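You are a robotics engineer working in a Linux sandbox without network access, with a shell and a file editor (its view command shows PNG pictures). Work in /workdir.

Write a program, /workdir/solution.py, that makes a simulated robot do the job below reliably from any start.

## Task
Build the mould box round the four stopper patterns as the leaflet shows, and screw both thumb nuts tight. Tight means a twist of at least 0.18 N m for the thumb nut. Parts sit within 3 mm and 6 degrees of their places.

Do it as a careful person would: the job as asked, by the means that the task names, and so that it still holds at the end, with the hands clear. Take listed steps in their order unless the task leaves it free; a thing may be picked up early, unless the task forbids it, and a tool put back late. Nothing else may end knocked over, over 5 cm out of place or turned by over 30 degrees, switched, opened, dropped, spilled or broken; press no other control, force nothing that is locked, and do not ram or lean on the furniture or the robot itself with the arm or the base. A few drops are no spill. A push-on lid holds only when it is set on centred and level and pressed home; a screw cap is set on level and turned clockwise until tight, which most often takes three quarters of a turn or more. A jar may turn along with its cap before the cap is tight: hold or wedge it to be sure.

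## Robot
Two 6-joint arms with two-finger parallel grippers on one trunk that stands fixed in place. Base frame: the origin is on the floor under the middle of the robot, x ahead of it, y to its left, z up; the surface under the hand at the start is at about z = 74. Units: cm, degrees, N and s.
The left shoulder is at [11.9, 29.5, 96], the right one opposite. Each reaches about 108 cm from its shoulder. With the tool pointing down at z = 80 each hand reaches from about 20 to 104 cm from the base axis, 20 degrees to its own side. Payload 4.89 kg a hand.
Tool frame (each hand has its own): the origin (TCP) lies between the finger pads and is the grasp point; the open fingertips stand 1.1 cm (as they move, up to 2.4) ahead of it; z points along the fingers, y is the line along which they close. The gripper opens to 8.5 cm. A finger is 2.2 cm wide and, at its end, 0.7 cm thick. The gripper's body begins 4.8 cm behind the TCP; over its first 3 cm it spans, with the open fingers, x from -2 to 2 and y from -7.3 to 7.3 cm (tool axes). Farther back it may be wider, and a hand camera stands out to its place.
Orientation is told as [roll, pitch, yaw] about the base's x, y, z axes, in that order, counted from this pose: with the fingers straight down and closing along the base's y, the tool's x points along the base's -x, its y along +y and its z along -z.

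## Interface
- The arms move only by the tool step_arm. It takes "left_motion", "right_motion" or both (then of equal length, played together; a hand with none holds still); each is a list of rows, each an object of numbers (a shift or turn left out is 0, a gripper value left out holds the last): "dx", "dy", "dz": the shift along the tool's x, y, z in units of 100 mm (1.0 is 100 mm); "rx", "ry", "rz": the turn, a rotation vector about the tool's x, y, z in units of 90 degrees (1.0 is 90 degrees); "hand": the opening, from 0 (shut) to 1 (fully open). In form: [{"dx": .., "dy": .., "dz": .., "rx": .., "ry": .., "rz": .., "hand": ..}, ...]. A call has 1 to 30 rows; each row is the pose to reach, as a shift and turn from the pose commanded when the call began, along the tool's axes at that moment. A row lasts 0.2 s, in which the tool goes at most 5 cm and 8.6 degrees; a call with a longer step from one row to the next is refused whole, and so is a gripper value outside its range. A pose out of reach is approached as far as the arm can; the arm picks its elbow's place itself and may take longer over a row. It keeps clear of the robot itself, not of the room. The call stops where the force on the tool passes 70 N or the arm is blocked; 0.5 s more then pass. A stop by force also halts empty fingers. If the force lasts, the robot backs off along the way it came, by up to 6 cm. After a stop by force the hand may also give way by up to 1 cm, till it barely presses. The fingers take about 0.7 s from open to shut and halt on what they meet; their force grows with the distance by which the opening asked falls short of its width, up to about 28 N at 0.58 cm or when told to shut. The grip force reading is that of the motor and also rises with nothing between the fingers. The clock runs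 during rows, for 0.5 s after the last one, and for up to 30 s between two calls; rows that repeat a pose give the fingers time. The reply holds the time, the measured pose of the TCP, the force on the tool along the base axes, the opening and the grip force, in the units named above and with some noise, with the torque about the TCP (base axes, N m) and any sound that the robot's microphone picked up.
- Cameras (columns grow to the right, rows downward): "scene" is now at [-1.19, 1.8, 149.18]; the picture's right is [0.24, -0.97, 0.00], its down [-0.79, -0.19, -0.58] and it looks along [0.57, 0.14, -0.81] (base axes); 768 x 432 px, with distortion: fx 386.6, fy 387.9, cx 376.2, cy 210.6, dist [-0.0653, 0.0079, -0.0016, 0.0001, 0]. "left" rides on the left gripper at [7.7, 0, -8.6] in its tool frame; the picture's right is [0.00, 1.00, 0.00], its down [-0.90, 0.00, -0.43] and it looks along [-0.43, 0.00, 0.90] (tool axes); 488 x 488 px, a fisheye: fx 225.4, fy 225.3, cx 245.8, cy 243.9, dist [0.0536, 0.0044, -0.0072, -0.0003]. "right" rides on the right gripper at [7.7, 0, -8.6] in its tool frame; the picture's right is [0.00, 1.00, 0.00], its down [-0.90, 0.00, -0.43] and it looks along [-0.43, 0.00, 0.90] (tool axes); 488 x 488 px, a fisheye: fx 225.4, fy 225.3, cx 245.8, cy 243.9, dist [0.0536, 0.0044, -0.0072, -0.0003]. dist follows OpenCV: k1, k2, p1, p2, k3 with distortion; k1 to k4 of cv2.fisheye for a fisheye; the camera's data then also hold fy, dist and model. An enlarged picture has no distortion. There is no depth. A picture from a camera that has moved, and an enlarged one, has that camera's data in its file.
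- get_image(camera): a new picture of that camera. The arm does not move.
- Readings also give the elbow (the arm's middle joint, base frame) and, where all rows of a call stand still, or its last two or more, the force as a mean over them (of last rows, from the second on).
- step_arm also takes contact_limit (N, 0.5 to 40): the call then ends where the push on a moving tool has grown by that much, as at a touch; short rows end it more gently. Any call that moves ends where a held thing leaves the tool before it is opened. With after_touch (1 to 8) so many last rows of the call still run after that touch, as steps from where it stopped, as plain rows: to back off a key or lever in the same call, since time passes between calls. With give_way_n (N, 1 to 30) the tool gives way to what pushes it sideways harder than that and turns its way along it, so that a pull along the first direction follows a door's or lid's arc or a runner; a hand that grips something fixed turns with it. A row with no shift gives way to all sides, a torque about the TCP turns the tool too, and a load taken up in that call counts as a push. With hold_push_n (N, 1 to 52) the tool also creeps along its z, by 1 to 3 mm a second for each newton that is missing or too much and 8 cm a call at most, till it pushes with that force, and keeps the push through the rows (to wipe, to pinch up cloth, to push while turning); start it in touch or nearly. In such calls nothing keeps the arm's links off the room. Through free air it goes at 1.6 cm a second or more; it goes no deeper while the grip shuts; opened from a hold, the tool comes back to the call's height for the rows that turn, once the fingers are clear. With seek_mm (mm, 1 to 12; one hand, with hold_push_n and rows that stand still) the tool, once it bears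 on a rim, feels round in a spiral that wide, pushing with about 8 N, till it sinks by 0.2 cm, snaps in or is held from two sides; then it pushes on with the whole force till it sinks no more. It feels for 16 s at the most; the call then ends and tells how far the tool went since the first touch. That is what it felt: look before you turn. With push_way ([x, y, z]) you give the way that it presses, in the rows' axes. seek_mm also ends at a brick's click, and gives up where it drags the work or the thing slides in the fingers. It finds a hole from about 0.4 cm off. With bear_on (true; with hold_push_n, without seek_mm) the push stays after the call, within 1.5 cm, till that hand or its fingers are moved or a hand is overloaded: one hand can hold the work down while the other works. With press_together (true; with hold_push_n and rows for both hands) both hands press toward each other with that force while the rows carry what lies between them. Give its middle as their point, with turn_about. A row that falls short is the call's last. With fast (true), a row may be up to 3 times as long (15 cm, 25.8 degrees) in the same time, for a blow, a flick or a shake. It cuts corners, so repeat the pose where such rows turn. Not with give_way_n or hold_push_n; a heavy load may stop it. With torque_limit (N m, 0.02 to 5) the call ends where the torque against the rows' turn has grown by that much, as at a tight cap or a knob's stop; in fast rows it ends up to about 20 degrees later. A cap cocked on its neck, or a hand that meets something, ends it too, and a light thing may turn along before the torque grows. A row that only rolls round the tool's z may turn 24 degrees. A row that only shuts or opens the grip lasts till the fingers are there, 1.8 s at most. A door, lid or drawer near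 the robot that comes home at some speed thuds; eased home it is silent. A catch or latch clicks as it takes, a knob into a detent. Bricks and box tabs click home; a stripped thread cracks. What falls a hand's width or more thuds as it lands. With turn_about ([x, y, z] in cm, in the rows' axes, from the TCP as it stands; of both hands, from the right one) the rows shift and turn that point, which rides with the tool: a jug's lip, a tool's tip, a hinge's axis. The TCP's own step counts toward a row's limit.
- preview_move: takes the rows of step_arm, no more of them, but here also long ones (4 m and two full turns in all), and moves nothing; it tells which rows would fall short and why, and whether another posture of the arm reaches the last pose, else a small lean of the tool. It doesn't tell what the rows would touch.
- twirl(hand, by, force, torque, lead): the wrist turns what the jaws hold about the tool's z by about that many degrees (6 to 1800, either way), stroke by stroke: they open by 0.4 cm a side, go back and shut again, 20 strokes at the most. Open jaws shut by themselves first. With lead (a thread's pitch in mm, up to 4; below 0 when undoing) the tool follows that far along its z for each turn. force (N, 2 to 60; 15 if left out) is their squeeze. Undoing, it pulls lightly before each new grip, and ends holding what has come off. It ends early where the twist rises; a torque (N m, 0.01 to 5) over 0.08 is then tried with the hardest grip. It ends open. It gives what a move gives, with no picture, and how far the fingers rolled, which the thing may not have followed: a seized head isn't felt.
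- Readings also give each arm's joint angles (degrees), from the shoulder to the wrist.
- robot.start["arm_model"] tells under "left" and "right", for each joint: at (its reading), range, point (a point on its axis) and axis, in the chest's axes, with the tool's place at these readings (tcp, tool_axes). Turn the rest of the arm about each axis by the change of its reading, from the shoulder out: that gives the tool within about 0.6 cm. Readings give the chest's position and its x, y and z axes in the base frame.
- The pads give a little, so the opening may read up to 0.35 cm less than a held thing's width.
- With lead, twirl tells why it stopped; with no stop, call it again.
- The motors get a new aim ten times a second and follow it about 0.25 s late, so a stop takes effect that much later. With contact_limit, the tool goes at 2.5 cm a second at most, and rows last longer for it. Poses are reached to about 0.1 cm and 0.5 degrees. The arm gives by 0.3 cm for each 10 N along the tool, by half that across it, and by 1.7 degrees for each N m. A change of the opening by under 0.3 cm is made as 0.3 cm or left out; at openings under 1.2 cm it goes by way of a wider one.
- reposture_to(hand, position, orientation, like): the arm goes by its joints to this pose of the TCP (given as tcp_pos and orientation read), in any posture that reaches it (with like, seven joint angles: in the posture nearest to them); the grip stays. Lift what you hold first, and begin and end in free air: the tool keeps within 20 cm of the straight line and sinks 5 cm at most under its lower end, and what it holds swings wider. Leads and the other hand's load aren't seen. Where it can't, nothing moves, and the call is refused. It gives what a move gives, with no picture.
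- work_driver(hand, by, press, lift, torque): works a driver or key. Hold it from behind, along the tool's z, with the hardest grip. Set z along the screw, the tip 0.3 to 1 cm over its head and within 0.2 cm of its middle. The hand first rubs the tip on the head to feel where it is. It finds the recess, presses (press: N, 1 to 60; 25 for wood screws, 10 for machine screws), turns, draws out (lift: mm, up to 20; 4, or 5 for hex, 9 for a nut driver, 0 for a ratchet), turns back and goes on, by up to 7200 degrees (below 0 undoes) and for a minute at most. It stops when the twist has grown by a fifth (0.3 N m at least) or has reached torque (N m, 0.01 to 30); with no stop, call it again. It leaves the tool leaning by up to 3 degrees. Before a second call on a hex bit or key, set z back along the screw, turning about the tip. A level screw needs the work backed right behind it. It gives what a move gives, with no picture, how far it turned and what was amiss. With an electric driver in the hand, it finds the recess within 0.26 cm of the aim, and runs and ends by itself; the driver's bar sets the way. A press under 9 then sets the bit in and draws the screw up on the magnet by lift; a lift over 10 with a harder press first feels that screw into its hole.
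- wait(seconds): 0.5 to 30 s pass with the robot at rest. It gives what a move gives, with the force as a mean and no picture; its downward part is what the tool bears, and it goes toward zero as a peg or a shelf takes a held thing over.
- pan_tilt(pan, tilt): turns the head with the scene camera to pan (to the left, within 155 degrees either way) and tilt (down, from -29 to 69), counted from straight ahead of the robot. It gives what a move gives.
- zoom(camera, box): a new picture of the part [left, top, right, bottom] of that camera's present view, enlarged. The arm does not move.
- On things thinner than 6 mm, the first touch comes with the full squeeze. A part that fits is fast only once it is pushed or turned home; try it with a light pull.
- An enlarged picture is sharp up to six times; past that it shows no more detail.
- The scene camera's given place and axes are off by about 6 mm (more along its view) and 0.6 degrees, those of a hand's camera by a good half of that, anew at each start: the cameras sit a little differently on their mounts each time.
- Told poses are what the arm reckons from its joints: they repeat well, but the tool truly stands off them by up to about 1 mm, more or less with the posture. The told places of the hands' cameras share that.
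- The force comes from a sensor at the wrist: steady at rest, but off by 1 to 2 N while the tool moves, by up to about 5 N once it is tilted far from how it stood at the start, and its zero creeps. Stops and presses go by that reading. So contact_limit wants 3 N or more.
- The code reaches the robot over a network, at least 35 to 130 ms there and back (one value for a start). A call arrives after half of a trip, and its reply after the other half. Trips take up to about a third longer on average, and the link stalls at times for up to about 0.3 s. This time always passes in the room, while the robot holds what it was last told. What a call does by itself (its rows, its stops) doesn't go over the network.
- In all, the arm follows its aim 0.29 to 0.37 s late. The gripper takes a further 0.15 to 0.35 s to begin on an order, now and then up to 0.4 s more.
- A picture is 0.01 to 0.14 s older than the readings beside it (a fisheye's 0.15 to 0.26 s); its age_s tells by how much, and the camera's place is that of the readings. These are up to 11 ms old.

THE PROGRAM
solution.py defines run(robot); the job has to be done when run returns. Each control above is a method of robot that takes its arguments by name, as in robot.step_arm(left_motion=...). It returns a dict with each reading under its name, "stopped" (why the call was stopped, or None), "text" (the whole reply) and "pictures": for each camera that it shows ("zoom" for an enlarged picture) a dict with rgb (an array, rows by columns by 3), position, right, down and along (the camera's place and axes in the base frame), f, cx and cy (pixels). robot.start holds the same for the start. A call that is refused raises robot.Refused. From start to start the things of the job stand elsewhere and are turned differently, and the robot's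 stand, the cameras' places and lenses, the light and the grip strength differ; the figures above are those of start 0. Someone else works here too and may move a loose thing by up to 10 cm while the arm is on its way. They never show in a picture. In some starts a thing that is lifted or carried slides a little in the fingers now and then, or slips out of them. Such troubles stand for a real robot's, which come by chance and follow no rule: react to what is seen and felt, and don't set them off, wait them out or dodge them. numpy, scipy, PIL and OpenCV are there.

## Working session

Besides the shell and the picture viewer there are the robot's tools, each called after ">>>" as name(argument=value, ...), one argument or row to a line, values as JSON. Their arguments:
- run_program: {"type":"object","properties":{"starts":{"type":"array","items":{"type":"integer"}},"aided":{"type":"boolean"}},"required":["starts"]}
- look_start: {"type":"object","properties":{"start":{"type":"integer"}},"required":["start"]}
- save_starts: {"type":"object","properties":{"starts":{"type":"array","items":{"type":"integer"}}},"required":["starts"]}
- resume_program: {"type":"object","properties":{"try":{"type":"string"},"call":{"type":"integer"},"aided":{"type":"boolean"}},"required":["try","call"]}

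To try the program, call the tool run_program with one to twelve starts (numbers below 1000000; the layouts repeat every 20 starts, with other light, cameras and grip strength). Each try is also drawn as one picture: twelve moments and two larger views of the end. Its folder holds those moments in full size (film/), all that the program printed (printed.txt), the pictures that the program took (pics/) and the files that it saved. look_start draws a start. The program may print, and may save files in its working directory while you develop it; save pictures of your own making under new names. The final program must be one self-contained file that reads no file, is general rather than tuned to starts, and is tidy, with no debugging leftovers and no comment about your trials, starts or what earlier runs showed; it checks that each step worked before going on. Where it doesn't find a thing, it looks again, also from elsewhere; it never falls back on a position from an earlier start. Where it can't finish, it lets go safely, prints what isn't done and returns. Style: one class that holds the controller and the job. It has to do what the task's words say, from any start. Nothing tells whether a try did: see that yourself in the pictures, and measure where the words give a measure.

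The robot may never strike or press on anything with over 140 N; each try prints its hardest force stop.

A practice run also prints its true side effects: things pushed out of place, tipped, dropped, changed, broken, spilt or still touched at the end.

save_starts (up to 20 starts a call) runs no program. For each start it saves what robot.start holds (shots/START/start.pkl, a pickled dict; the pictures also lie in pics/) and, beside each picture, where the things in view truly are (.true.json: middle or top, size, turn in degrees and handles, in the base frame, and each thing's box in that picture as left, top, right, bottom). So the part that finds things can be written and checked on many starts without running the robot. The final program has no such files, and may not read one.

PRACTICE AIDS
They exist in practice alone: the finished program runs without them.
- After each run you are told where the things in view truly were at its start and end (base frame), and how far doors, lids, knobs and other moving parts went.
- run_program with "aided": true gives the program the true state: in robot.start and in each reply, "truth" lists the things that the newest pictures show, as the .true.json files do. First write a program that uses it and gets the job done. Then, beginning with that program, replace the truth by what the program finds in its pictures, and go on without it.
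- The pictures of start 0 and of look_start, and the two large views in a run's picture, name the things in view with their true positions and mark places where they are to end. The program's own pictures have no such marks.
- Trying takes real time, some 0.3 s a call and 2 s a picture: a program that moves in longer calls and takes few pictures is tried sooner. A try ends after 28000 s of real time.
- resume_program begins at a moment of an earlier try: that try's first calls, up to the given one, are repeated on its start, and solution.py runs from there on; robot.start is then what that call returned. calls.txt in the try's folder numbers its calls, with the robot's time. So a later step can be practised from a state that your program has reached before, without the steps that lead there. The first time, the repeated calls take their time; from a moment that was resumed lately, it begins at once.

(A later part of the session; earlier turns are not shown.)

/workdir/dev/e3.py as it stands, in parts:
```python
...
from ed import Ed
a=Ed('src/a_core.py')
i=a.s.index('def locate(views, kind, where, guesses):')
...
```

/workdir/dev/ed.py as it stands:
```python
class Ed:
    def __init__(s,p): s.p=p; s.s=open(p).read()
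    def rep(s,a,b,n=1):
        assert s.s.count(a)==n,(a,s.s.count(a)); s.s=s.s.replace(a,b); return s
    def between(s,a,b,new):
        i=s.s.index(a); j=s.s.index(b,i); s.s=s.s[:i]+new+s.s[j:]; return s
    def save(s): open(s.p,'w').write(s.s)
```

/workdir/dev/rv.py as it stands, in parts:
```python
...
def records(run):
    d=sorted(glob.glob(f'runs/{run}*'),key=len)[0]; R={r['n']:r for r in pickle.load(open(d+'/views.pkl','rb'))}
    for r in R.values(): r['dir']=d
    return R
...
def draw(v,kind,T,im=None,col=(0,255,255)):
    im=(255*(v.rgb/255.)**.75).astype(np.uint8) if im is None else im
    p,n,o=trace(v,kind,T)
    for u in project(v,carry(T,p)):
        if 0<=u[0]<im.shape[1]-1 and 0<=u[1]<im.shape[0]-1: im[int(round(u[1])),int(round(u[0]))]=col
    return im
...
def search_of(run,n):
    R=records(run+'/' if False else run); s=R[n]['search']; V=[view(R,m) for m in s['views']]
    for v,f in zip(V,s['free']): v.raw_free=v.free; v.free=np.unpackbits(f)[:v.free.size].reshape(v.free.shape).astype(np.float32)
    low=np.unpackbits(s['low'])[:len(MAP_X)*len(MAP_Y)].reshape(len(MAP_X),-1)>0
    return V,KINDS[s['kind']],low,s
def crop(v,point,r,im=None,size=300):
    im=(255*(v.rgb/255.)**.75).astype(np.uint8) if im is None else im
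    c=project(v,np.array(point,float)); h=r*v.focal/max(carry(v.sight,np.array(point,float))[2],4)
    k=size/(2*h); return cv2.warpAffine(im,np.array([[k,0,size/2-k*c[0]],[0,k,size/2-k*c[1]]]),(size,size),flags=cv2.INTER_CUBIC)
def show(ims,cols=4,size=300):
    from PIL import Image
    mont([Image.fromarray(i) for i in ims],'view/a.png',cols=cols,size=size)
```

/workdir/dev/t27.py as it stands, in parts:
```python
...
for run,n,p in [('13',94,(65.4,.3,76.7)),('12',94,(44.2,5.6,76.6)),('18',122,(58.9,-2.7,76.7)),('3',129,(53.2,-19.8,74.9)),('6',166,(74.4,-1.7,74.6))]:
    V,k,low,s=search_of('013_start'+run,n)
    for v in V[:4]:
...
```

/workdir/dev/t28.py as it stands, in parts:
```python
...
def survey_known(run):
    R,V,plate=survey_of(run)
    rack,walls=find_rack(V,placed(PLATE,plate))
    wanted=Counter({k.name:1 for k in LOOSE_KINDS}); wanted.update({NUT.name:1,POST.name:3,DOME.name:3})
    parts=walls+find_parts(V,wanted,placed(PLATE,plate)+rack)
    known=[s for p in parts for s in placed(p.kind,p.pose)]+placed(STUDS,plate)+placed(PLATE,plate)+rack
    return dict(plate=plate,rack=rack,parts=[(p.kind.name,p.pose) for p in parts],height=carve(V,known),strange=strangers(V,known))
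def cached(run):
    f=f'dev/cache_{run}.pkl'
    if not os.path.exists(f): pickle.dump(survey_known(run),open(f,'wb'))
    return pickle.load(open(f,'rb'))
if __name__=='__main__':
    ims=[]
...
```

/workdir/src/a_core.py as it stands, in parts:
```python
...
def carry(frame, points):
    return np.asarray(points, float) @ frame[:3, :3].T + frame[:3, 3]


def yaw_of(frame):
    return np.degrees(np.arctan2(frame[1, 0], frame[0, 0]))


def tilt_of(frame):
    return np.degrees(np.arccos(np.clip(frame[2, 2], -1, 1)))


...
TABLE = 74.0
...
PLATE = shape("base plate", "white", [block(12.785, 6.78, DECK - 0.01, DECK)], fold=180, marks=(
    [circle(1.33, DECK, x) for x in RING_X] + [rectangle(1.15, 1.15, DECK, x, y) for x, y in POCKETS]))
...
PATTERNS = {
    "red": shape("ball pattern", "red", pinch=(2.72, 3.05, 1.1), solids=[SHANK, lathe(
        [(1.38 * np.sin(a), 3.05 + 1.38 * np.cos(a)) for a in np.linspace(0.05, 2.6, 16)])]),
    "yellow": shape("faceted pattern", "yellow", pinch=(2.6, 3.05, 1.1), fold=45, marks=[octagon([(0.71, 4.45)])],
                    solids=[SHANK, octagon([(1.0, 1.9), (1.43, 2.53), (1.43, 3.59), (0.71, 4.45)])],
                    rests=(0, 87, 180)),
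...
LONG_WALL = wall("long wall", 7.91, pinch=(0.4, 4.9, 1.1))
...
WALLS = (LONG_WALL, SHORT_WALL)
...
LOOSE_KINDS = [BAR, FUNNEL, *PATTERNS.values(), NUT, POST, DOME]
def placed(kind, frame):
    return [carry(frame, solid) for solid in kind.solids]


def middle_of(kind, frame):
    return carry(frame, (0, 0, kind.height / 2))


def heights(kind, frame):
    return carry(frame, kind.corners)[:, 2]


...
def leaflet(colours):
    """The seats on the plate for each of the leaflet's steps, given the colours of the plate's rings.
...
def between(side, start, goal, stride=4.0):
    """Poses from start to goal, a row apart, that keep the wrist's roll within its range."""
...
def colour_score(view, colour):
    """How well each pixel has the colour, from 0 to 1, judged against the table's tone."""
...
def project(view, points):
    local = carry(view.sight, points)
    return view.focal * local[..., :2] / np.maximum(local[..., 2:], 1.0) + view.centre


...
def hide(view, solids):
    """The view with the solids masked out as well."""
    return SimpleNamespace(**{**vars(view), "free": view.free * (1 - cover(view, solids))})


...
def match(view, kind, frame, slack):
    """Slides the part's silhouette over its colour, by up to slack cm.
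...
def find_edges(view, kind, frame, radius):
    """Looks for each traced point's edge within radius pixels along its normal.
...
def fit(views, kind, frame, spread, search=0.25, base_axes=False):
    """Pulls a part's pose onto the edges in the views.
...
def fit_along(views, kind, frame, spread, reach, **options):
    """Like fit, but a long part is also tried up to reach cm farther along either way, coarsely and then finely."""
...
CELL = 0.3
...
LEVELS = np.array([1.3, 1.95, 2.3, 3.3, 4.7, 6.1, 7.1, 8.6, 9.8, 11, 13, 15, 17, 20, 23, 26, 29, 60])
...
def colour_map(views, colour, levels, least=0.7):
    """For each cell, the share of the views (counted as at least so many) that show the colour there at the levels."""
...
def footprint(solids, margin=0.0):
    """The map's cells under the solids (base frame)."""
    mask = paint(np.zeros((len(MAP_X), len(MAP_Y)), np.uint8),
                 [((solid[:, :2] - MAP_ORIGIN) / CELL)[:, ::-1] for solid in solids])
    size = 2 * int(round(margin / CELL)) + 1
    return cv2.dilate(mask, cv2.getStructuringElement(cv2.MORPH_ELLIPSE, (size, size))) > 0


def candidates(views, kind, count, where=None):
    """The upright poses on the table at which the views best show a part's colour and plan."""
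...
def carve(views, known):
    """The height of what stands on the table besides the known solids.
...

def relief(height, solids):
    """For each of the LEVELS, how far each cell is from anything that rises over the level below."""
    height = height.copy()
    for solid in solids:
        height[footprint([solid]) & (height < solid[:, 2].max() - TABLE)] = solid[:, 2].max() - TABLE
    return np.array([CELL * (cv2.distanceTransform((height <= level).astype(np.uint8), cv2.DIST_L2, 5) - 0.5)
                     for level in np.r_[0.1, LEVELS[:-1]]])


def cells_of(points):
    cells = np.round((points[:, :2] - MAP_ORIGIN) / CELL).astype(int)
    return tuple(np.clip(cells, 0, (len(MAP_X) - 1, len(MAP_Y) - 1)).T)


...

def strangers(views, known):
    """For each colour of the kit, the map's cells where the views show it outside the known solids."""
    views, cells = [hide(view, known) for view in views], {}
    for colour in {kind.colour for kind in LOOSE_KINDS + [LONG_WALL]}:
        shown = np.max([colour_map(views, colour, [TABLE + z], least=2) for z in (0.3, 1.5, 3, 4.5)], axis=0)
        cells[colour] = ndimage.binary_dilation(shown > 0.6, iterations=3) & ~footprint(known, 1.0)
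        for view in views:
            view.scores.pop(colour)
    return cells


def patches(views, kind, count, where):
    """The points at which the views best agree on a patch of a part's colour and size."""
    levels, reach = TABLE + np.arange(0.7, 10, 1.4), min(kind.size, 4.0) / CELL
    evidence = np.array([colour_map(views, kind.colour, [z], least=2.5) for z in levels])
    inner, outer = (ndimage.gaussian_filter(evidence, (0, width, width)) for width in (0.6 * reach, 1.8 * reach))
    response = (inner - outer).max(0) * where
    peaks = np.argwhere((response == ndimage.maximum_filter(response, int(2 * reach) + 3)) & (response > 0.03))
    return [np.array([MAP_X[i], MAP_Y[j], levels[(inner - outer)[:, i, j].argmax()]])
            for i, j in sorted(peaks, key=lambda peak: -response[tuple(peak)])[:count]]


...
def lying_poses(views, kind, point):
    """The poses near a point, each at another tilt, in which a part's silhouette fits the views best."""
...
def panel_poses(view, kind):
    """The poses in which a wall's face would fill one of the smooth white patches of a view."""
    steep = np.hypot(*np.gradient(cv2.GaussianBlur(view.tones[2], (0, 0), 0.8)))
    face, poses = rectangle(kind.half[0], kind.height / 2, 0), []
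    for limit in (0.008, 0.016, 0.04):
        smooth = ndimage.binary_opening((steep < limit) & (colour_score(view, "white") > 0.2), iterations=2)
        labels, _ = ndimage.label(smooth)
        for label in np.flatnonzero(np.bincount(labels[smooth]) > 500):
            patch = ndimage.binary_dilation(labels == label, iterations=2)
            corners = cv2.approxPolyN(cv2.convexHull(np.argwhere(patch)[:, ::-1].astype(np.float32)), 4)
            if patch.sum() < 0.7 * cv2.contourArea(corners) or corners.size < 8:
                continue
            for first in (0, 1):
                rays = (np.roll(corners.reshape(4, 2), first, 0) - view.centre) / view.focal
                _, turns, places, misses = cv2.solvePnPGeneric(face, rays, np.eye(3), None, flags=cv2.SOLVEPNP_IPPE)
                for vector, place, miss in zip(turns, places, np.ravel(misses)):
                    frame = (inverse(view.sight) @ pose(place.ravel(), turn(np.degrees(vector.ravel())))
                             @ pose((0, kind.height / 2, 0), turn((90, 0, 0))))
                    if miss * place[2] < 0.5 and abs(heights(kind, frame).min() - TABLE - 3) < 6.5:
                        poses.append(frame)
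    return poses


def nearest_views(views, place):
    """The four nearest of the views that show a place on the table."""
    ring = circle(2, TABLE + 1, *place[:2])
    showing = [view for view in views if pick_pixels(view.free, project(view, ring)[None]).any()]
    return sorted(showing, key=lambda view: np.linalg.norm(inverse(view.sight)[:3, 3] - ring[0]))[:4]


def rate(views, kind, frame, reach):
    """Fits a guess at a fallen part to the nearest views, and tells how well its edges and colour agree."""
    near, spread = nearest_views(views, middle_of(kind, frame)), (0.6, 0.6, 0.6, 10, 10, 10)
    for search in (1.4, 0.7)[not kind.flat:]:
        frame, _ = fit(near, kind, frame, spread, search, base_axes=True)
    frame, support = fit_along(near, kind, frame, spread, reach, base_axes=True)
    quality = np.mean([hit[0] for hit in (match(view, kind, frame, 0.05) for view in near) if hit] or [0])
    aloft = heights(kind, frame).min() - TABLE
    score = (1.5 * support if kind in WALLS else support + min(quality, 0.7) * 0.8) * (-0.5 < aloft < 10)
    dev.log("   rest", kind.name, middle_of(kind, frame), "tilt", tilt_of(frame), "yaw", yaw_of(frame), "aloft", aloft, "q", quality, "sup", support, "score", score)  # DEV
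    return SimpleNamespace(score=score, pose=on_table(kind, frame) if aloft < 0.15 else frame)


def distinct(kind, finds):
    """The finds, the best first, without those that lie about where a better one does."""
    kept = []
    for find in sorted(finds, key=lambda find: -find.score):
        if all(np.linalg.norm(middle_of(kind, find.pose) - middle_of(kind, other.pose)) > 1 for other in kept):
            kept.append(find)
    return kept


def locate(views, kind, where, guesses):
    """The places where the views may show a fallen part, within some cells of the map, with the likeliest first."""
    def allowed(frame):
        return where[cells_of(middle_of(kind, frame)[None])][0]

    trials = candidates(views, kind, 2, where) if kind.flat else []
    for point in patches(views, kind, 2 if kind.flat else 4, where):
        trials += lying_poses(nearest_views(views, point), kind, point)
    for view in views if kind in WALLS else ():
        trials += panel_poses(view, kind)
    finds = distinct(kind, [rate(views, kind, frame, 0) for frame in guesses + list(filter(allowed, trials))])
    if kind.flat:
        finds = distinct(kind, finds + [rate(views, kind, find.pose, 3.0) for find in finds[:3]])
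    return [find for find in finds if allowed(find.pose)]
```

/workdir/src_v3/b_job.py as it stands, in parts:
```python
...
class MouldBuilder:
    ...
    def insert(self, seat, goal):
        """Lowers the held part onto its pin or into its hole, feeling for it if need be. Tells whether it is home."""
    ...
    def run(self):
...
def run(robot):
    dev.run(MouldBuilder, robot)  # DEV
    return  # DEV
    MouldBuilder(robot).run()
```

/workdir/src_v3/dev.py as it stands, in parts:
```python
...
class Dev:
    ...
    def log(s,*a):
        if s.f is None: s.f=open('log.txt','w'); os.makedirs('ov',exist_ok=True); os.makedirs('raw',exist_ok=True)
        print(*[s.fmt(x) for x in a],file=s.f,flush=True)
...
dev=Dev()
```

View /workdir/view/a.png

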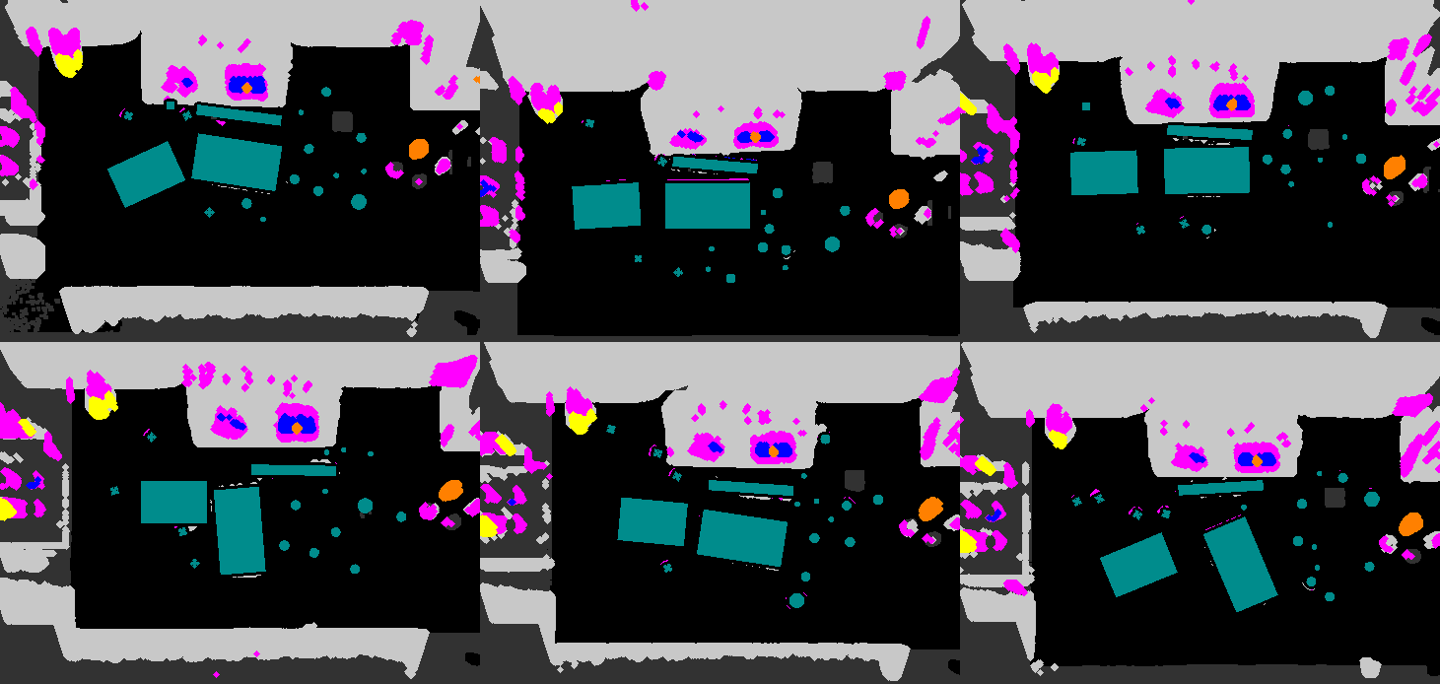

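```bash
cd /workdir && cat > /tmp/e2.py <<'E'
import sys; sys.path.insert(0,'dev')
from ed import Ed
e=Ed('src/a_core.py')
e.between('def strangers(','def patches(','''def search_cells(views, known, height):
    """For each colour of the kit, the cells where a fallen part may lie and nothing else has its colour."""
    views, cells = [hide(view, known) for view in views], {}
    for colour in {kind.colour for kind in LOOSE_KINDS + [LONG_WALL]}:
        shown = np.max([colour_map(views, colour, [TABLE + z], least=2) for z in (0.3, 1.5, 3, 4.5)], axis=0)
        foreign = ndimage.binary_dilation((shown > 0.6) & (height > 0), iterations=3)
        cells[colour] = (ndimage.minimum_filter(height, 9) < 3) & ~foreign
        for view in views:
            view.scores.pop(colour)
    return cells


''')
e.save()
e=Ed('dev/t28.py')
e.rep("height=carve(V,known),strange=strangers(V,known))","height=(h:=carve(V,known)),where=search_cells(V,known,h))")
e.save()
E
python /tmp/e2.py; rm dev/cache_013*; cat > dev/t29.py <<'E'
from t28 import *
from multiprocessing import Pool
def one(run):
    R=records(run); c=cached(run); out=[]; last=None; seen=set()
    for n in sorted(R):
        s=R[n].get('search')
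        if not s or (KIND and not any(k in s['kind'] for k in KIND)): continue
        if len(s['views'])>4: last=None; continue
        V,k,low,s=search_of(run,n); near=V[0].focal>450
        key=(s['kind'],near,tuple(np.round(V[0].told[:2,3]/4)))
        if key in seen: continue
        seen.add(key)
        V=[hide(SimpleNamespace(**{**vars(v),'free':v.raw_free}),s['built']+s['loose']) for v in V]
        from a_core import leaflet
        seats=[s['plate']@x.pose for st in leaflet(list(PATTERNS)) for x in st if x.kind is k and k not in PATTERNS.values()]
        t=time.time(); F=locate(V,k,c['where'][k.colour],list(s['likely'])+seats)
        out.append(f"{run[9:]}:{n} {k.name.split()[-1]} {'N' if near else 'w'} old {'-' if s['frame'] is None else np.round(middle_of(k,s['frame']),1)} {time.time()-t:.0f}s "+' '.join(f"{f.score:.2f}{np.round(middle_of(k,f.pose),1)}t{tilt_of(f.pose):.0f}" for f in F[:2] if f.score>.6))
        pickle.dump([(f.score,f.pose) for f in F],open(f'/tmp/loc_{run}_{n}.pkl','wb'))
    return out
KIND=[a[1:] for a in sys.argv[1:] if a[0]=='-']
if __name__=='__main__':
    runs=[os.path.basename(r) for a in sys.argv[1:] if a[0]!='-' for r in sorted(glob.glob('runs/'+a))]
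    cv2.setNumThreads(1)
    with Pool(2) as p:
        for o in p.imap(one,runs):
            for l in o: print(re.sub(r' +',' ',l).replace('[ ','['),flush=True)
E
OMP_NUM_THREADS=1 timeout 570 python dev/t29.py '013*' -wall
```

```text
1:290 wall w old - 9s 1.26[68.5 8.5 78.7]t1 0.96[87.8 19.2 83.2]t84
11:204 wall w old - 10s 1.09[73. 10.2 77.6]t53 1.08[102.9 -17.7 84.4]t156
11:282 wall N old [77.1 9.8 76.3] 16s 1.29[71.9 10.4 78.1]t43 1.28[77.1 9.8 76.2]t96
11:308 wall w old [100.7 -47.4 75.7] 7s 1.29[68. 2.7 78.7]t5 1.17[71.9 31.1 78.1]t87
11:312 wall N old - 7s 
11:396 wall w old [77.2 9.8 76.4] 16s 1.48[100.8 -23.9 84.2]t76 1.41[77.3 9.8 76.5]t100
11:420 wall N old - 19s 1.09[72.6 11.2 77.8]t48 1.02[82.9 21.3 81.5]t145
12:192 wall w old [86.6 -48.4 74.5] 9s 1.30[48.9 12.5 78.8]t10 1.28[72.1 10.1 85.9]t98
12:196 wall N old - 11s 0.82[86.8 -39.3 84. ]t7 0.79[92.4 -43.4 81.2]t149
13:314 wall w old [65. 33.9 78.8] 6s 1.32[65. 33.9 78.8]t180 1.09[83.9 10.3 81.8]t143
13:333 wall w old [66.3 19.2 75.5] 9s 1.36[66.3 19.2 75.4]t100 1.29[72.1 30.5 78.5]t168
13:337 wall N old [66.2 19.2 75.6] 20s 1.25[66.2 19.2 75.7]t78 0.81[65.9 18.6 76.8]t89
13:351 wall w old [66.3 19.1 75.5] 10s 1.37[66.3 19.1 75.5]t102 1.04[81.9 -1.7 84.7]t140
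14:259 wall w old [54.1 28.4 77.7] 9s 1.50[87.6 40.7 84.3]t145 1.50[88.2 39.7 83.6]t167
14:263 wall w old [54.1 28.4 77.7] 13s 1.42[54.1 28.4 77.7]t128 0.86[54.5 31.3 75.8]t90
14:278 wall w old [91.3 -52.4 75.4] 8s 1.42[61.3 18.7 76.1]t87 1.19[56.8 32.3 78.3]t10
14:282 wall N old - 9s 0.76[91.5 -46.7 85.8]t96 0.71[87.6 -47.9 84. ]t148
14:310 wall N old [61.3 18.6 76. ] 6s 1.19[61.3 18.6 76. ]t94 0.98[57.1 25.1 77.7]t4
14:346 wall w old [80.5 -9.7 75.4] 9s 1.50[42.6 -3. 74.3]t88 1.20[54.1 -5.7 75.6]t90
14:350 wall N old - 9s 
16:206 wall w old [68. 19.8 76.1] 11s 1.47[68. 19.9 76.1]t90 1.19[109. -26.8 83.5]t156
16:210 wall N old [68. 19.9 76.1] 13s 1.31[68. 19.9 76.1]t91 0.91[77.4 30.2 79.8]t53
18:237 wall w old [98.7 -60. 74.6] 11s 1.43[65.2 -0.4 78.1]t43 1.15[65.2 -5.3 75.6]t90
18:241 wall N old - 11s 1.04[99. -52.4 82.2]t153 0.98[88.9 -53.1 87.4]t153
18:334 wall w old [100.5 -57.4 75.6] 9s 1.50[77.1 2.3 76.5]t90 1.29[77. 3.3 77.8]t98
18:338 wall N old - 7s 1.00[88.1 -55.7 80.3]t152 0.96[87.2 -55.8 80.8]t64
19:180 wall w old [45.2 54.8 74.3] 8s 1.35[45.2 54.8 74.5]t85 1.26[55. 50.7 77.5]t179
19:184 wall N old [45.2 54.8 74.2] 9s 1.18[45.2 54.8 74.3]t91 1.08[56.1 55.7 82. ]t29
19:216 wall w old [45.2 54.8 74.2] 8s 1.50[45.2 54.8 74.3]t91 1.22[66.5 26.9 79. ]t16
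19:227 wall w old - 9s 1.50[44.7 55.1 74.2]t90 1.11[58.6 14.7 77.5]t48
3:184 wall w old [60.2 27.6 74.4] 10s 1.45[60.2 27.6 74.4]t94 1.15[96.7 35.1 77.9]t4
3:188 wall N old [60.2 27.6 74.3] 12s 1.24[62.9 41.3 77.8]t7 1.20[60.2 27.6 74.2]t90
3:209 wall w old [92. -50. 74.2] 9s 1.00[59. 5.5 81.2]t110 0.99[87.2 52.7 81.6]t99
3:213 wall N old - 8s 0.96[77.2 -45.5 82.5]t148 0.91[78.2 -45.7 81.9]t148
3:275 wall w old [46.8 1.3 77.1] 6s 1.42[75.4 3.5 82.9]t129 1.38[46.7 1.3 77. ]t180
3:279 wall N old [46.7 1.3 77. ] 20s 1.39[46.7 1.3 77. ]t180 0.89[47.3 2.2 77.2]t20
3:292 wall w old [60.2 27.6 74.4] 13s 1.41[60.2 27.6 74.2]t90 0.98[55.5 15.5 75.9]t95
6:246 wall w old - 11s 1.24[57. 14. 78.8]t0 0.93[79.4 20.9 83.3]t96
6:274 wall N old - 6s 0.97[21.9 -61.8 77.5]t33 0.83[24.1 -57.7 79.1]t8
7:169 wall w old [55.5 19. 76. ] 10s 1.30[92.2 36.5 84.5]t147 1.29[55.5 19. 75.9]t64
7:173 wall N old [55.5 18.9 75.9] 11s 1.29[55.5 18.9 75.9]t117 0.71[55.8 5.9 79.4]t6
7:205 wall w old [76.9 -6. 74.3] 13s 1.33[76.9 -6. 74.4]t93 1.10[56. 5.1 76.5]t72
7:209 wall N old [76.9 -6.1 74.2] 16s 1.29[76.9 -6. 74.3]t91
7:215 wall w old [55.5 19. 76. ] 10s 1.33[55.5 19. 76. ]t117 1.28[80.5 -5.6 86. ]t138
8:176 wall w old [92.6 -59.4 74.5] 8s 1.39[52.5 -1.6 78.7]t1 1.12[77.6 4.9 84.1]t80
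8:180 wall N old - 11s 0.96[80.2 -55.5 82.8]t151 0.92[94.5 -53.2 82.4]t151
8:219 wall w old [98.5 -31.3 75.3] 8s 1.38[62. -2.2 78.7]t0 0.95[47.8 -2.4 78.8]t91
8:223 wall N old - 5s 0.67[98. -31.9 75.4]t83 0.65[98.6 -41.8 77.3]t6
8:251 wall N old - 5s 0.84[23.1 -63.6 85.9]t78 0.75[21.9 -64.2 81.5]t107
```

```bash
cd /workdir && cat > /tmp/e3.py <<'E'
import sys; sys.path.insert(0,'dev')
from ed import Ed
e=Ed('src/a_core.py')
e.between('def rate(','def distinct(','''def agreement(view, kind, frame):
    """The share of a part's edges that one view bears out."""
    points, _, edges, weight = find_edges(view, kind, frame, 2.5)
    near = np.linalg.norm(edges - project(view, carry(frame, points)), axis=1) < 1.5
    return (near & (weight > 0)).sum() / max(len(points), 8 * kind.size + 4)


def rate(views, kind, frame, reach):
    """Fits a guess at a fallen part to the nearest views, and scores how well edges and colour agree."""
    near, spread = nearest_views(views, middle_of(kind, frame)), (0.6, 0.6, 0.6, 10, 10, 10)
    for search in (1.4, 0.7)[not kind.flat:]:
        frame, _ = fit(near, kind, frame, spread, search, base_axes=True)
    frame, support = fit_along(near, kind, frame, spread, reach, base_axes=True)
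    support = min(support, sorted([0, 0] + [agreement(view, kind, frame) for view in near])[-2])
    quality = np.mean([hit[0] for hit in (match(view, kind, frame, 0.05) for view in near) if hit] or [0])
    score = support if kind in WALLS else 0.65 * support + 0.5 * min(quality, 0.7)
    dev.log("   rest", kind.name, middle_of(kind, frame), "tilt", tilt_of(frame), "yaw", yaw_of(frame), "q", quality, "sup", support, "score", score)  # DEV
    return SimpleNamespace(score=score, pose=frame)


''')
i=e.s.index('def locate(')
e.s=e.s[:i]+'''def locate(views, kind, where, tops, guesses):
    """Where the views may show a fallen part, the likeliest find first.

    It has to lie within the cells given, on the table or on the tops of what stands there."""
    def possible(frame, play):
        aloft = heights(kind, frame).min() - TABLE
        return (where[cells_of(middle_of(kind, frame)[None])][0]
                and -play < aloft < tops[footprint(placed(kind, frame), CELL)].max(initial=0) + play)

    trials = candidates(views, kind, 2, where) if kind.flat else []
    for point in patches(views, kind, 2 if kind.flat else 4, where):
        trials += lying_poses(nearest_views(views, point), kind, point)
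    for view in views if kind in WALLS else ():
        trials += panel_poses(view, kind)
    trials = guesses + [frame for frame in trials if possible(frame, 3.0)]
    finds = distinct(kind, [rate(views, kind, frame, 0) for frame in trials])
    if kind.flat:
        finds += [rate(views, kind, find.pose, 3.0) for find in finds[:3]]
    return distinct(kind, [find for find in finds if possible(find.pose, 0.7)])
'''
e.rep("if miss * place[2] < 0.5 and abs(heights(kind, frame).min() - TABLE - 3) < 6.5:\n                        poses.append(frame)","poses += [frame] * int(miss * place[2, 0] < 0.5)")
e.between('def relief(','def cells_of','''def tops_of(height, solids):
    """A map of heights with the solids added."""
    height = height.copy()
    for solid in solids:
        height[footprint([solid]) & (height < solid[:, 2].max() - TABLE)] = solid[:, 2].max() - TABLE
    return height


def relief(height, solids):
    """For each of the LEVELS, how far each cell is from anything that rises over the level below."""
    tops = tops_of(height, solids)
    return np.array([CELL * (cv2.distanceTransform((tops <= level).astype(np.uint8), cv2.DIST_L2, 5) - 0.5)
                     for level in np.r_[0.1, LEVELS[:-1]]])


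''')
e.save()
e=Ed('dev/t29.py')
e.rep("c['where'][k.colour],","c['where'][k.colour],tops_of(c['height'],s['built']+s['loose']+c['rack']+placed(PLATE,s['plate'])),")
e.rep("if f.score>.6","if f.score>.45")
e.save()
E
python /tmp/e3.py; OMP_NUM_THREADS=1 timeout 570 python dev/t29.py '013*' -wall
```

```text
1:290 wall w old - 9s 0.84[68.5 8.5 78.7]t1 0.55[87.5 16.2 83.5]t96
11:204 wall w old - 11s 0.73[73. 10.2 77.6]t53 0.69[72.1 5.6 75.7]t93
11:282 wall N old [77.1 9.8 76.3] 15s 0.86[71.9 10.4 78.1]t43 0.85[77.1 9.8 76.2]t96
11:308 wall w old [100.7 -47.4 75.7] 6s 0.85[68. 2.7 78.7]t5 0.62[88. -10.5 82.8]t121
11:312 wall N old - 7s 
11:396 wall w old [77.2 9.8 76.4] 14s 0.94[77.3 9.8 76.5]t100 0.85[72.2 11.5 78. ]t44
11:420 wall N old - 15s 0.72[72.6 11.2 77.8]t48 0.58[77.8 9.6 76.5]t100
12:192 wall w old [86.6 -48.4 74.5] 9s 0.87[48.9 12.5 78.8]t10 0.68[73.3 9.9 83.7]t89
12:196 wall N old - 10s 0.54[86.8 -39.3 84. ]t7 0.49[87.9 -39.5 83.2]t12
13:314 wall w old [65. 33.9 78.8] 5s 0.88[65. 33.9 78.8]t180 0.55[83.9 24.7 83.7]t88
13:333 wall w old [66.3 19.2 75.5] 7s 0.91[66.3 19.2 75.5]t100 0.86[72.1 30.5 78.5]t168
13:337 wall N old [66.2 19.2 75.6] 16s 0.83[66.2 19.2 75.7]t78 0.54[65.9 18.6 76.8]t89
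13:351 wall w old [66.3 19.1 75.5] 8s 0.91[66.3 19.1 75.5]t102 0.68[75.6 6.5 77.7]t4
14:259 wall w old [54.1 28.4 77.7] 10s 0.79[54.1 28.4 77.7]t129 0.70[54.7 28.5 76. ]t92
14:263 wall w old [54.1 28.4 77.7] 11s 0.95[54.1 28.4 77.7]t128 0.57[54.5 31.3 75.8]t90
14:278 wall w old [91.3 -52.4 75.4] 7s 0.94[61.3 18.7 76.1]t87 0.79[56.8 32.3 78.3]t10
14:282 wall N old - 8s 
14:310 wall N old [61.3 18.6 76. ] 6s 0.79[61.3 18.6 76. ]t94 0.65[57.1 25.1 77.7]t4
14:346 wall w old [80.5 -9.7 75.4] 8s 1.00[42.6 -3. 74.3]t88 0.80[54.1 -5.7 75.6]t90
14:350 wall N old - 8s 
16:206 wall w old [68. 19.8 76.1] 10s 0.98[68. 19.9 76.1]t90 0.67[64.7 10.8 76.4]t100
16:210 wall N old [68. 19.9 76.1] 10s 0.88[68. 19.9 76.1]t91 0.57[63.9 11. 77.2]t120
18:237 wall w old [98.7 -60. 74.6] 11s 0.95[65.2 -0.4 78.1]t43 0.77[65.2 -5.3 75.6]t90
18:241 wall N old - 11s 0.69[99. -52.4 82.2]t153 0.52[97.4 -53.1 83. ]t153
18:334 wall w old [100.5 -57.4 75.6] 8s 1.00[77.1 2.3 76.5]t90 0.76[77. 3.3 77.8]t98
18:338 wall N old - 9s 0.56[90.9 -54.1 86.9]t100 0.53[95.4 -53.5 87.1]t147
19:180 wall w old [45.2 54.8 74.3] 9s 0.90[45.2 54.8 74.4]t85 0.52[78.9 35.7 86.3]t89
19:184 wall N old [45.2 54.8 74.2] 11s 0.79[45.2 54.8 74.2]t91 0.61[56.1 55.7 82. ]t29
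19:216 wall w old [45.2 54.8 74.2] 8s 1.00[45.2 54.8 74.2]t91 0.49[66. 27.4 77.3]t9
19:227 wall w old - 8s 1.00[44.7 55.1 74.3]t90 0.63[24.2 60.6 76.9]t16
3:184 wall w old [60.2 27.6 74.4] 10s 0.97[60.2 27.6 74.4]t94 0.56[75.1 9.4 83.1]t145
3:188 wall N old [60.2 27.6 74.3] 12s 0.82[62.9 41.3 77.8]t7 0.79[60.2 27.6 74.3]t90
3:209 wall w old [92. -50. 74.2] 7s 0.67[59. 5.5 81.2]t110 0.64[66.1 16.3 77.9]t4
3:213 wall N old - 7s 0.58[80.4 -45.4 87.6]t148
3:275 wall w old [46.8 1.3 77.1] 4s 0.92[46.7 1.3 77.1]t180 0.70[65.1 15.7 77.1]t9
3:279 wall N old [46.7 1.3 77. ] 13s 0.93[46.7 1.3 77. ]t180 0.59[47.3 2.2 77.2]t20
3:292 wall w old [60.2 27.6 74.4] 11s 0.94[60.2 27.6 74.4]t90 0.65[55.5 15.5 75.9]t95
6:246 wall w old - 9s 0.83[57. 14. 78.8]t0 0.62[79.4 20.9 83.3]t96
6:274 wall N old - 6s 0.53[24.1 -57.7 79.1]t8 0.53[21.9 -61.8 77.5]t33
7:169 wall w old [55.5 19. 76. ] 9s 0.86[55.5 19. 76. ]t64 0.64[62.2 30.1 77.5]t167
7:173 wall N old [55.5 18.9 75.9] 9s 0.86[55.5 18.9 75.9]t117
7:205 wall w old [76.9 -6. 74.3] 12s 0.89[76.9 -6. 74.3]t93 0.73[56. 5.1 76.5]t72
7:209 wall N old [76.9 -6.1 74.2] 14s 0.86[76.9 -6. 74.2]t91
7:215 wall w old [55.5 19. 76. ] 9s 0.89[55.5 19. 76. ]t117
8:176 wall w old [92.6 -59.4 74.5] 7s 0.93[52.5 -1.6 78.7]t1 0.68[77.7 1.8 83.9]t94
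8:180 wall N old - 11s 0.62[94.5 -53.2 82.4]t151 0.52[80.2 -55.5 82.8]t151
8:219 wall w old [98.5 -31.3 75.3] 7s 0.92[62. -2.2 78.7]t0 0.63[47.8 -2.4 78.8]t91
8:223 wall N old - 4s 
8:251 wall N old - 5s 0.55[23.1 -63.6 85.9]t78 0.47[21.7 -64.2 81.4]t110
```

```bash
cd /workdir && sed -i "s/if len(s\['views'\])>4: last=None; continue/if len(s['views'])>4 or (os.environ.get('MISS') and s['frame'] is not None and s['frame'][0,3]<97 and -40<s['frame'][1,3]<55): continue/" dev/t29.py && OMP_NUM_THREADS=1 timeout 575 python dev/t29.py '013*' -dome -post -pattern | awk '{$4="";print}' | cut -c1-130
```

```text
1:55 pattern w  [82.5 5.4 75.3] 4s 0.80[82.4 5.4 75.4]t87 0.47[73. 5. 75.7]t76
1:59 pattern N  [82.4 5.4 75.3] 4s 0.88[82.4 5.4 75.2]t83 0.49[71.9 6.3 76.5]t37
1:138 dome w  - 1s 0.69[69.3 5. 76.7]t4
1:166 dome N  - 3s
1:173 dome w  [68.2 -5.9 74.7] 3s 0.77[69.3 5.1 76.7]t4 0.73[68.3 -5.9 74.7]t90
1:177 dome N  [68.2 -5.9 74.6] 4s 0.96[68.2 -5.9 74.6]t86
1:221 post w  [88. 70.2 75. ] 3s 0.86[67.2 0.1 78.2]t1 0.56[94.5 -45.2 77.4]t28
1:225 post N  - 3s
1:253 post N  [67. 0.2 78.3] 3s 0.87[67. 0.2 78.3]t0
11:55 pattern w  [48.2 12. 75.3] 3s 0.97[48.2 12.1 75.2]t83
11:59 pattern N  [48.2 12. 75.3] 2s 0.85[48.2 12. 75.3]t84
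11:85 pattern w  [75.1 -4.9 76.2] 2s 0.98[75.1 -4.9 76.3]t1
11:89 pattern N  [75.1 -4.9 76.3] 3s 0.99[75.1 -4.9 76.3]t0
11:144 post w  [99.6 70.4 75. ] 4s 0.61[64.8 1.8 78.2]t59 0.54[65.5 1.9 77. ]t94
11:148 post N  - 3s
12:63 pattern w  [45.9 6.4 78.1] 2s 0.89[45.9 6.4 78.1]t0 0.69[46.7 6.7 78.7]t83
12:67 pattern N  [45.9 6.4 78.1] 3s 0.92[45.9 6.4 78.1]t0 0.57[46.7 6.8 79. ]t92
12:90 dome w  [44.2 5.6 76.7] 2s 0.79[44.2 5.6 76.7]t0
12:94 dome N  [44.2 5.6 76.7] 4s 0.88[44.2 5.6 76.7]t1
12:101 dome w  [52.3 -6.9 74.9] 2s 0.97[52.4 -6.8 74.4]t174
12:105 dome N  [52.3 -6.9 74.9] 2s 0.98[52.3 -6.9 74.9]t1
12:145 post w  [61.5 -0.4 75. ] 4s 0.92[61.5 -0.4 75.1]t91
12:149 post N  [61.5 -0.4 75. ] 3s 0.93[61.5 -0.4 75. ]t90
12:162 post w  [61.5 -0.4 75. ] 5s 0.95[61.5 -0.4 75.1]t90
13:71 pattern w  [73.7 -0.1 77.1] 5s 0.98[73.7 -0.1 77.1]t83 0.59[69.9 9.3 75.5]t119
13:75 pattern N  [73.7 -0.1 77.1] 3s 0.81[73.7 -0.1 77.1]t79
13:94 dome w  [97.3 55. 75.9] 1s
13:98 dome N  - 4s
13:149 dome w  [73.2 -21.6 74.9] 2s 0.86[64.6 0.6 76.7]t17 0.83[73.2 -21.6 74.9]t4
13:153 dome N  [73.2 -21.6 74.9] 5s 0.92[73.2 -21.6 74.4]t180
13:217 dome N  - 4s 0.53[97.9 50.9 76.8]t82
13:268 post w  [78.5 38.3 77.5] 4s 0.96[78.5 38.3 77.4]t0 0.51[79.3 38. 78.9]t63
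13:272 post N  [78.4 38.3 77.5] 3s 0.95[78.4 38.3 77.5]t0
13:279 post w  [54.1 11.6 77.5] 3s 0.95[54.1 11.6 77.5]t0 0.46[83.2 61.3 77.6]t92
13:283 post N  [54.1 11.5 77.5] 3s 0.94[54.1 11.5 77.5]t0 0.48[54.9 12.2 77.7]t26
14:47 pattern w  [56.3 -17.8 75.3] 4s 0.91[56.3 -17.8 75.3]t96 0.54[58.1 -0.4 75.7]t59
14:51 pattern N  [56.2 -17.8 75.3] 3s 0.90[56.2 -17.8 75.3]t90
14:66 pattern w  [56.4 13.4 77. ] 4s 0.91[56.4 13.4 77. ]t85 0.55[88.2 50.5 76.5]t84
14:70 pattern N  [56.4 13.4 77.1] 5s 0.88[56.4 13.4 77.1]t85 0.49[57.6 5.3 76.9]t164
14:89 pattern w  [61.6 -0.9 78.1] 4s 1.00[61.6 -0.9 78.1]t1 0.50[57.5 8.9 77.1]t168
14:93 pattern N  [61.5 -0.9 78.1] 4s 0.98[61.5 -0.9 78.1]t0
14:106 pattern w  [56.4 13.5 77. ] 4s 0.94[56.4 13.5 76.9]t84
14:153 dome w  [59.3 -25.7 74.7] 2s 0.88[59.3 -25.6 74.7]t90
14:157 dome N  [59.3 -25.7 74.7] 3s 0.95[59.3 -25.7 74.7]t91
14:192 post w  [72.7 32.2 75. ] 3s 0.99[72.7 32.2 74.9]t90
14:196 post N  [72.7 32.2 75. ] 2s 0.98[72.7 32.2 75. ]t90
14:236 post w  [72.7 32.2 75. ] 3s 1.00[72.7 32.2 75. ]t90
16:55 pattern w  [60.3 -14.8 75.3] 2s 0.94[60.3 -14.9 75.2]t80 0.54[63. 6.9 76.4]t145
16:59 pattern N  [60.4 -14.8 75.3] 2s 0.95[60.4 -14.8 75.2]t83
16:138 post w  [112.8 -59.1 75.9] 3s 0.90[55. 9.4 78.3]t28 0.56[55.4 7.9 76.2]t84
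16:142 post N  - 3s
16:170 post N  - 4s
18:71 pattern w  [94.5 -21.8 75.3] 4s 0.88[94.5 -21.8 75.3]t76 0.68[93.9 -22.4 76.2]t148
18:75 pattern N  [94.4 -21.9 75.4] 6s 0.82[94.4 -21.9 75.4]t80 0.68[93.6 -22.2 76.3]t40
18:80 pattern w  [94.7 -22.1 75.4] 6s 0.86[94.8 -22.1 75.3]t81
18:118 dome w  [59. -2.7 76.7] 2s 0.72[59. -2.7 76.2]t177
18:122 dome N  [59. -2.7 76.7] 4s 0.97[59. -2.7 76.7]t1
18:128 dome w  [84.9 -11.7 74.9] 4s 0.97[84.8 -11.7 74.9]t15
18:132 dome N  [84.9 -11.7 74.9] 3s 0.97[84.9 -11.7 74.9]t3
18:139 dome w  [72.6 -19.1 74.7] 2s 0.89[72.7 -19.3 74.8]t32
18:143 dome N  [72.6 -19.1 74.7] 5s 0.97[72.6 -19.1 74.7]t89
18:178 post w  [59.3 -3.8 77.5] 3s 0.90[59.1 -4. 78.2]t117 0.63[59.3 -4.1 76.4]t58
18:182 post N  [59.1 -3.9 77.7] 3s 0.72[59.1 -3.9 77.8]t107 0.54[59.4 -4. 76.7]t89
18:187 post w  [59.1 -4. 78.2] 3s 0.94[59.1 -4. 78.2]t117 0.64[59.6 -3.9 76.6]t94
19:55 pattern w  [72.1 -25.3 76.2] 2s 0.83[72.1 -25.3 76.3]t1
19:59 pattern N  [72.1 -25.3 76.3] 3s 0.93[72.1 -25.3 76.3]t0
19:82 pattern w  [52.6 -32.4 75.3] 2s 0.99[52.6 -32.4 75.3]t90
19:86 pattern N  [52.6 -32.4 75.3] 3s 0.92[52.6 -32.4 75.3]t90
19:161 post w  [59.7 33.8 77.5] 4s 0.94[59.7 33.8 77.5]t1 0.53[59. 32.9 76.9]t32
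19:165 post N  [59.7 33.7 77.4] 3s 0.96[59.7 33.7 77.4]t0 0.47[60.7 33.1 77.4]t26
3:47 pattern w  [59. 5.5 78.1] 4s 0.88[59. 5.5 78.1]t10
3:51 pattern N  [59.1 5.5 78.3] 3s 0.73[59. 5.5 78.3]t17
3:70 pattern w  [54.4 9.4 77.1] 2s 0.98[54.4 9.4 77.1]t81
3:74 pattern N  [54.4 9.4 77.2] 3s 0.91[54.4 9.4 77.2]t84
3:125 dome w  [53. -20. 74.9] 2s 0.94[53. -19.9 75. ]t3
3:129 dome N  [53.2 -19.9 74.9] 3s 0.95[53.2 -19.8 74.9]t1
6:63 pattern w  [59.5 17.8 77. ] 2s 0.96[59.5 17.8 77. ]t85
6:67 pattern N  [59.4 17.8 77.1] 3s 0.95[59.4 17.8 77.1]t84 0.58[60.3 17.8 76.5]t2
6:91 pattern w  [59.5 19.9 78. ] 2s 0.80[59.6 19.5 78.2]t22 0.74[59.5 19.9 77. ]t172
6:95 pattern N  [59.5 19.9 78.1] 2s 0.90[59.5 19.9 78.1]t6
6:113 pattern w  [59.9 17.5 77.1] 2s 0.89[59.9 17.5 77.1]t87 0.77[60.5 17.6 78. ]t147
6:162 dome w  [74.5 -1.7 74.7] 3s 0.89[74.7 -1.7 74.3]t173 0.64[58.1 17.7 77.4]t29
6:166 dome N  [74.5 -1.7 74.7] 5s 0.95[74.5 -1.7 74.7]t91
6:211 post w  [46.7 18.8 79.3] 4s 0.98[46.7 18.8 79.3]t0 0.46[75.6 71.6 77. ]t72
6:215 post N  [46.7 18.8 79.3] 3s 0.98[46.7 18.8 79.3]t0
7:63 pattern w  [52.3 7.2 78.3] 2s 0.88[52.3 7.1 78.3]t8 0.75[52.2 7.2 76.9]t177
7:67 pattern N  [52.2 7.2 78.3] 3s 0.81[52.2 7.2 78.4]t6 0.73[52.1 7.3 76.9]t176
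7:122 post w  [50.7 21.2 75. ] 3s 0.94[50.5 21.1 75.9]t74
7:126 post N  [50.8 21.3 75. ] 2s 0.87[50.5 21.1 76. ]t75 0.53[50.8 21.3 74.9]t89
8:71 pattern w  [59.9 -6. 77. ] 3s 0.95[59.9 -6. 77. ]t86
8:75 pattern N  [59.9 -6. 77. ] 3s 0.87[59.9 -6. 77. ]t84
8:134 post w  [58.4 7.3 77.5] 4s 0.97[58.4 7.3 77.5]t0 0.52[58.9 7.8 76.8]t32
8:138 post N  [58.4 7.2 77.5] 3s 0.95[58.4 7.2 77.5]t0
8:154 post w  [74.5 37.4 77.5] 4s 0.98[74.5 37.4 77.4]t1
8:158 post N  [74.5 37.4 77.4] 3s 0.98[74.5 37.4 77.4]t0
```

```bash
cd /workdir && cat > dev/t30.py <<'E'
from t28 import *
ims=[]
for a in sys.argv[1:]:
    run,n,*p=a.split(':'); run='013_start'+run if '_' not in run else run; n=int(n)
    V,k,low,s=search_of(run,n); c=cached(run)
    V=[hide(SimpleNamespace(**{**vars(v),'free':v.raw_free}),s['built']+s['loose']) for v in V]
    a_core.dev.verbose=bool(os.environ.get('V'))
    if a_core.dev.verbose: print(patches(V,k,4,c['where'][k.colour]))
    F=locate(V,k,c['where'][k.colour],tops_of(c['height'],s['built']+s['loose']+c['rack']+placed(PLATE,s['plate'])),list(s['likely']))
    print(a,[(round(f.score,2),middle_of(k,f.pose)) for f in F[:2]])
    p=eval(p[0]) if p else middle_of(k,F[0].pose)
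    for v in nearest_views(V,p):
        im=(255*(v.rgb/255.)**.75*(.6+.4*v.free[...,None])).astype(np.uint8)
        if F: draw(v,k,F[0].pose,im)
        r=max(5,k.size+3); cc=crop(v,p,r,im); m=crop(v,p,r,colour_score(v,k.colour)*v.free)>.5
        cc[(m^ndimage.binary_erosion(m))]=(255,0,255); ims.append(cc)
show(ims)
E
V=1 python dev/t30.py 13:94:64.6,.6,76.7 | cut -c1-200| head -20;  python dev/t30.py 13:94:64.6,.6,76.7 11:144 18:182
```

```text
[array([95.1, 45.6, 78.9]), array([93.3, 43.2, 80.3]), array([96.6, 47.7, 77.5]), array([91.8, 41.4, 81.7])]
   rest locating dome [ 54.13 -32.86  75.01] tilt 1.03 yaw 0.01 q 0.0 sup 0.1 score 0.07
13:94:64.6,.6,76.7 [(np.float64(0.07), array([ 54.13, -32.86,  75.01]))]
13:94:64.6,.6,76.7 [(np.float64(0.07), array([ 54.13, -32.86,  75.01]))]
11:144 [(np.float64(0.61), array([64.84,  1.8 , 78.25])), (np.float64(0.54), array([65.53,  1.91, 76.96]))]
18:182 [(np.float64(0.72), array([59.11, -3.89, 77.8 ])), (np.float64(0.54), array([59.42, -4.03, 76.72]))]
```

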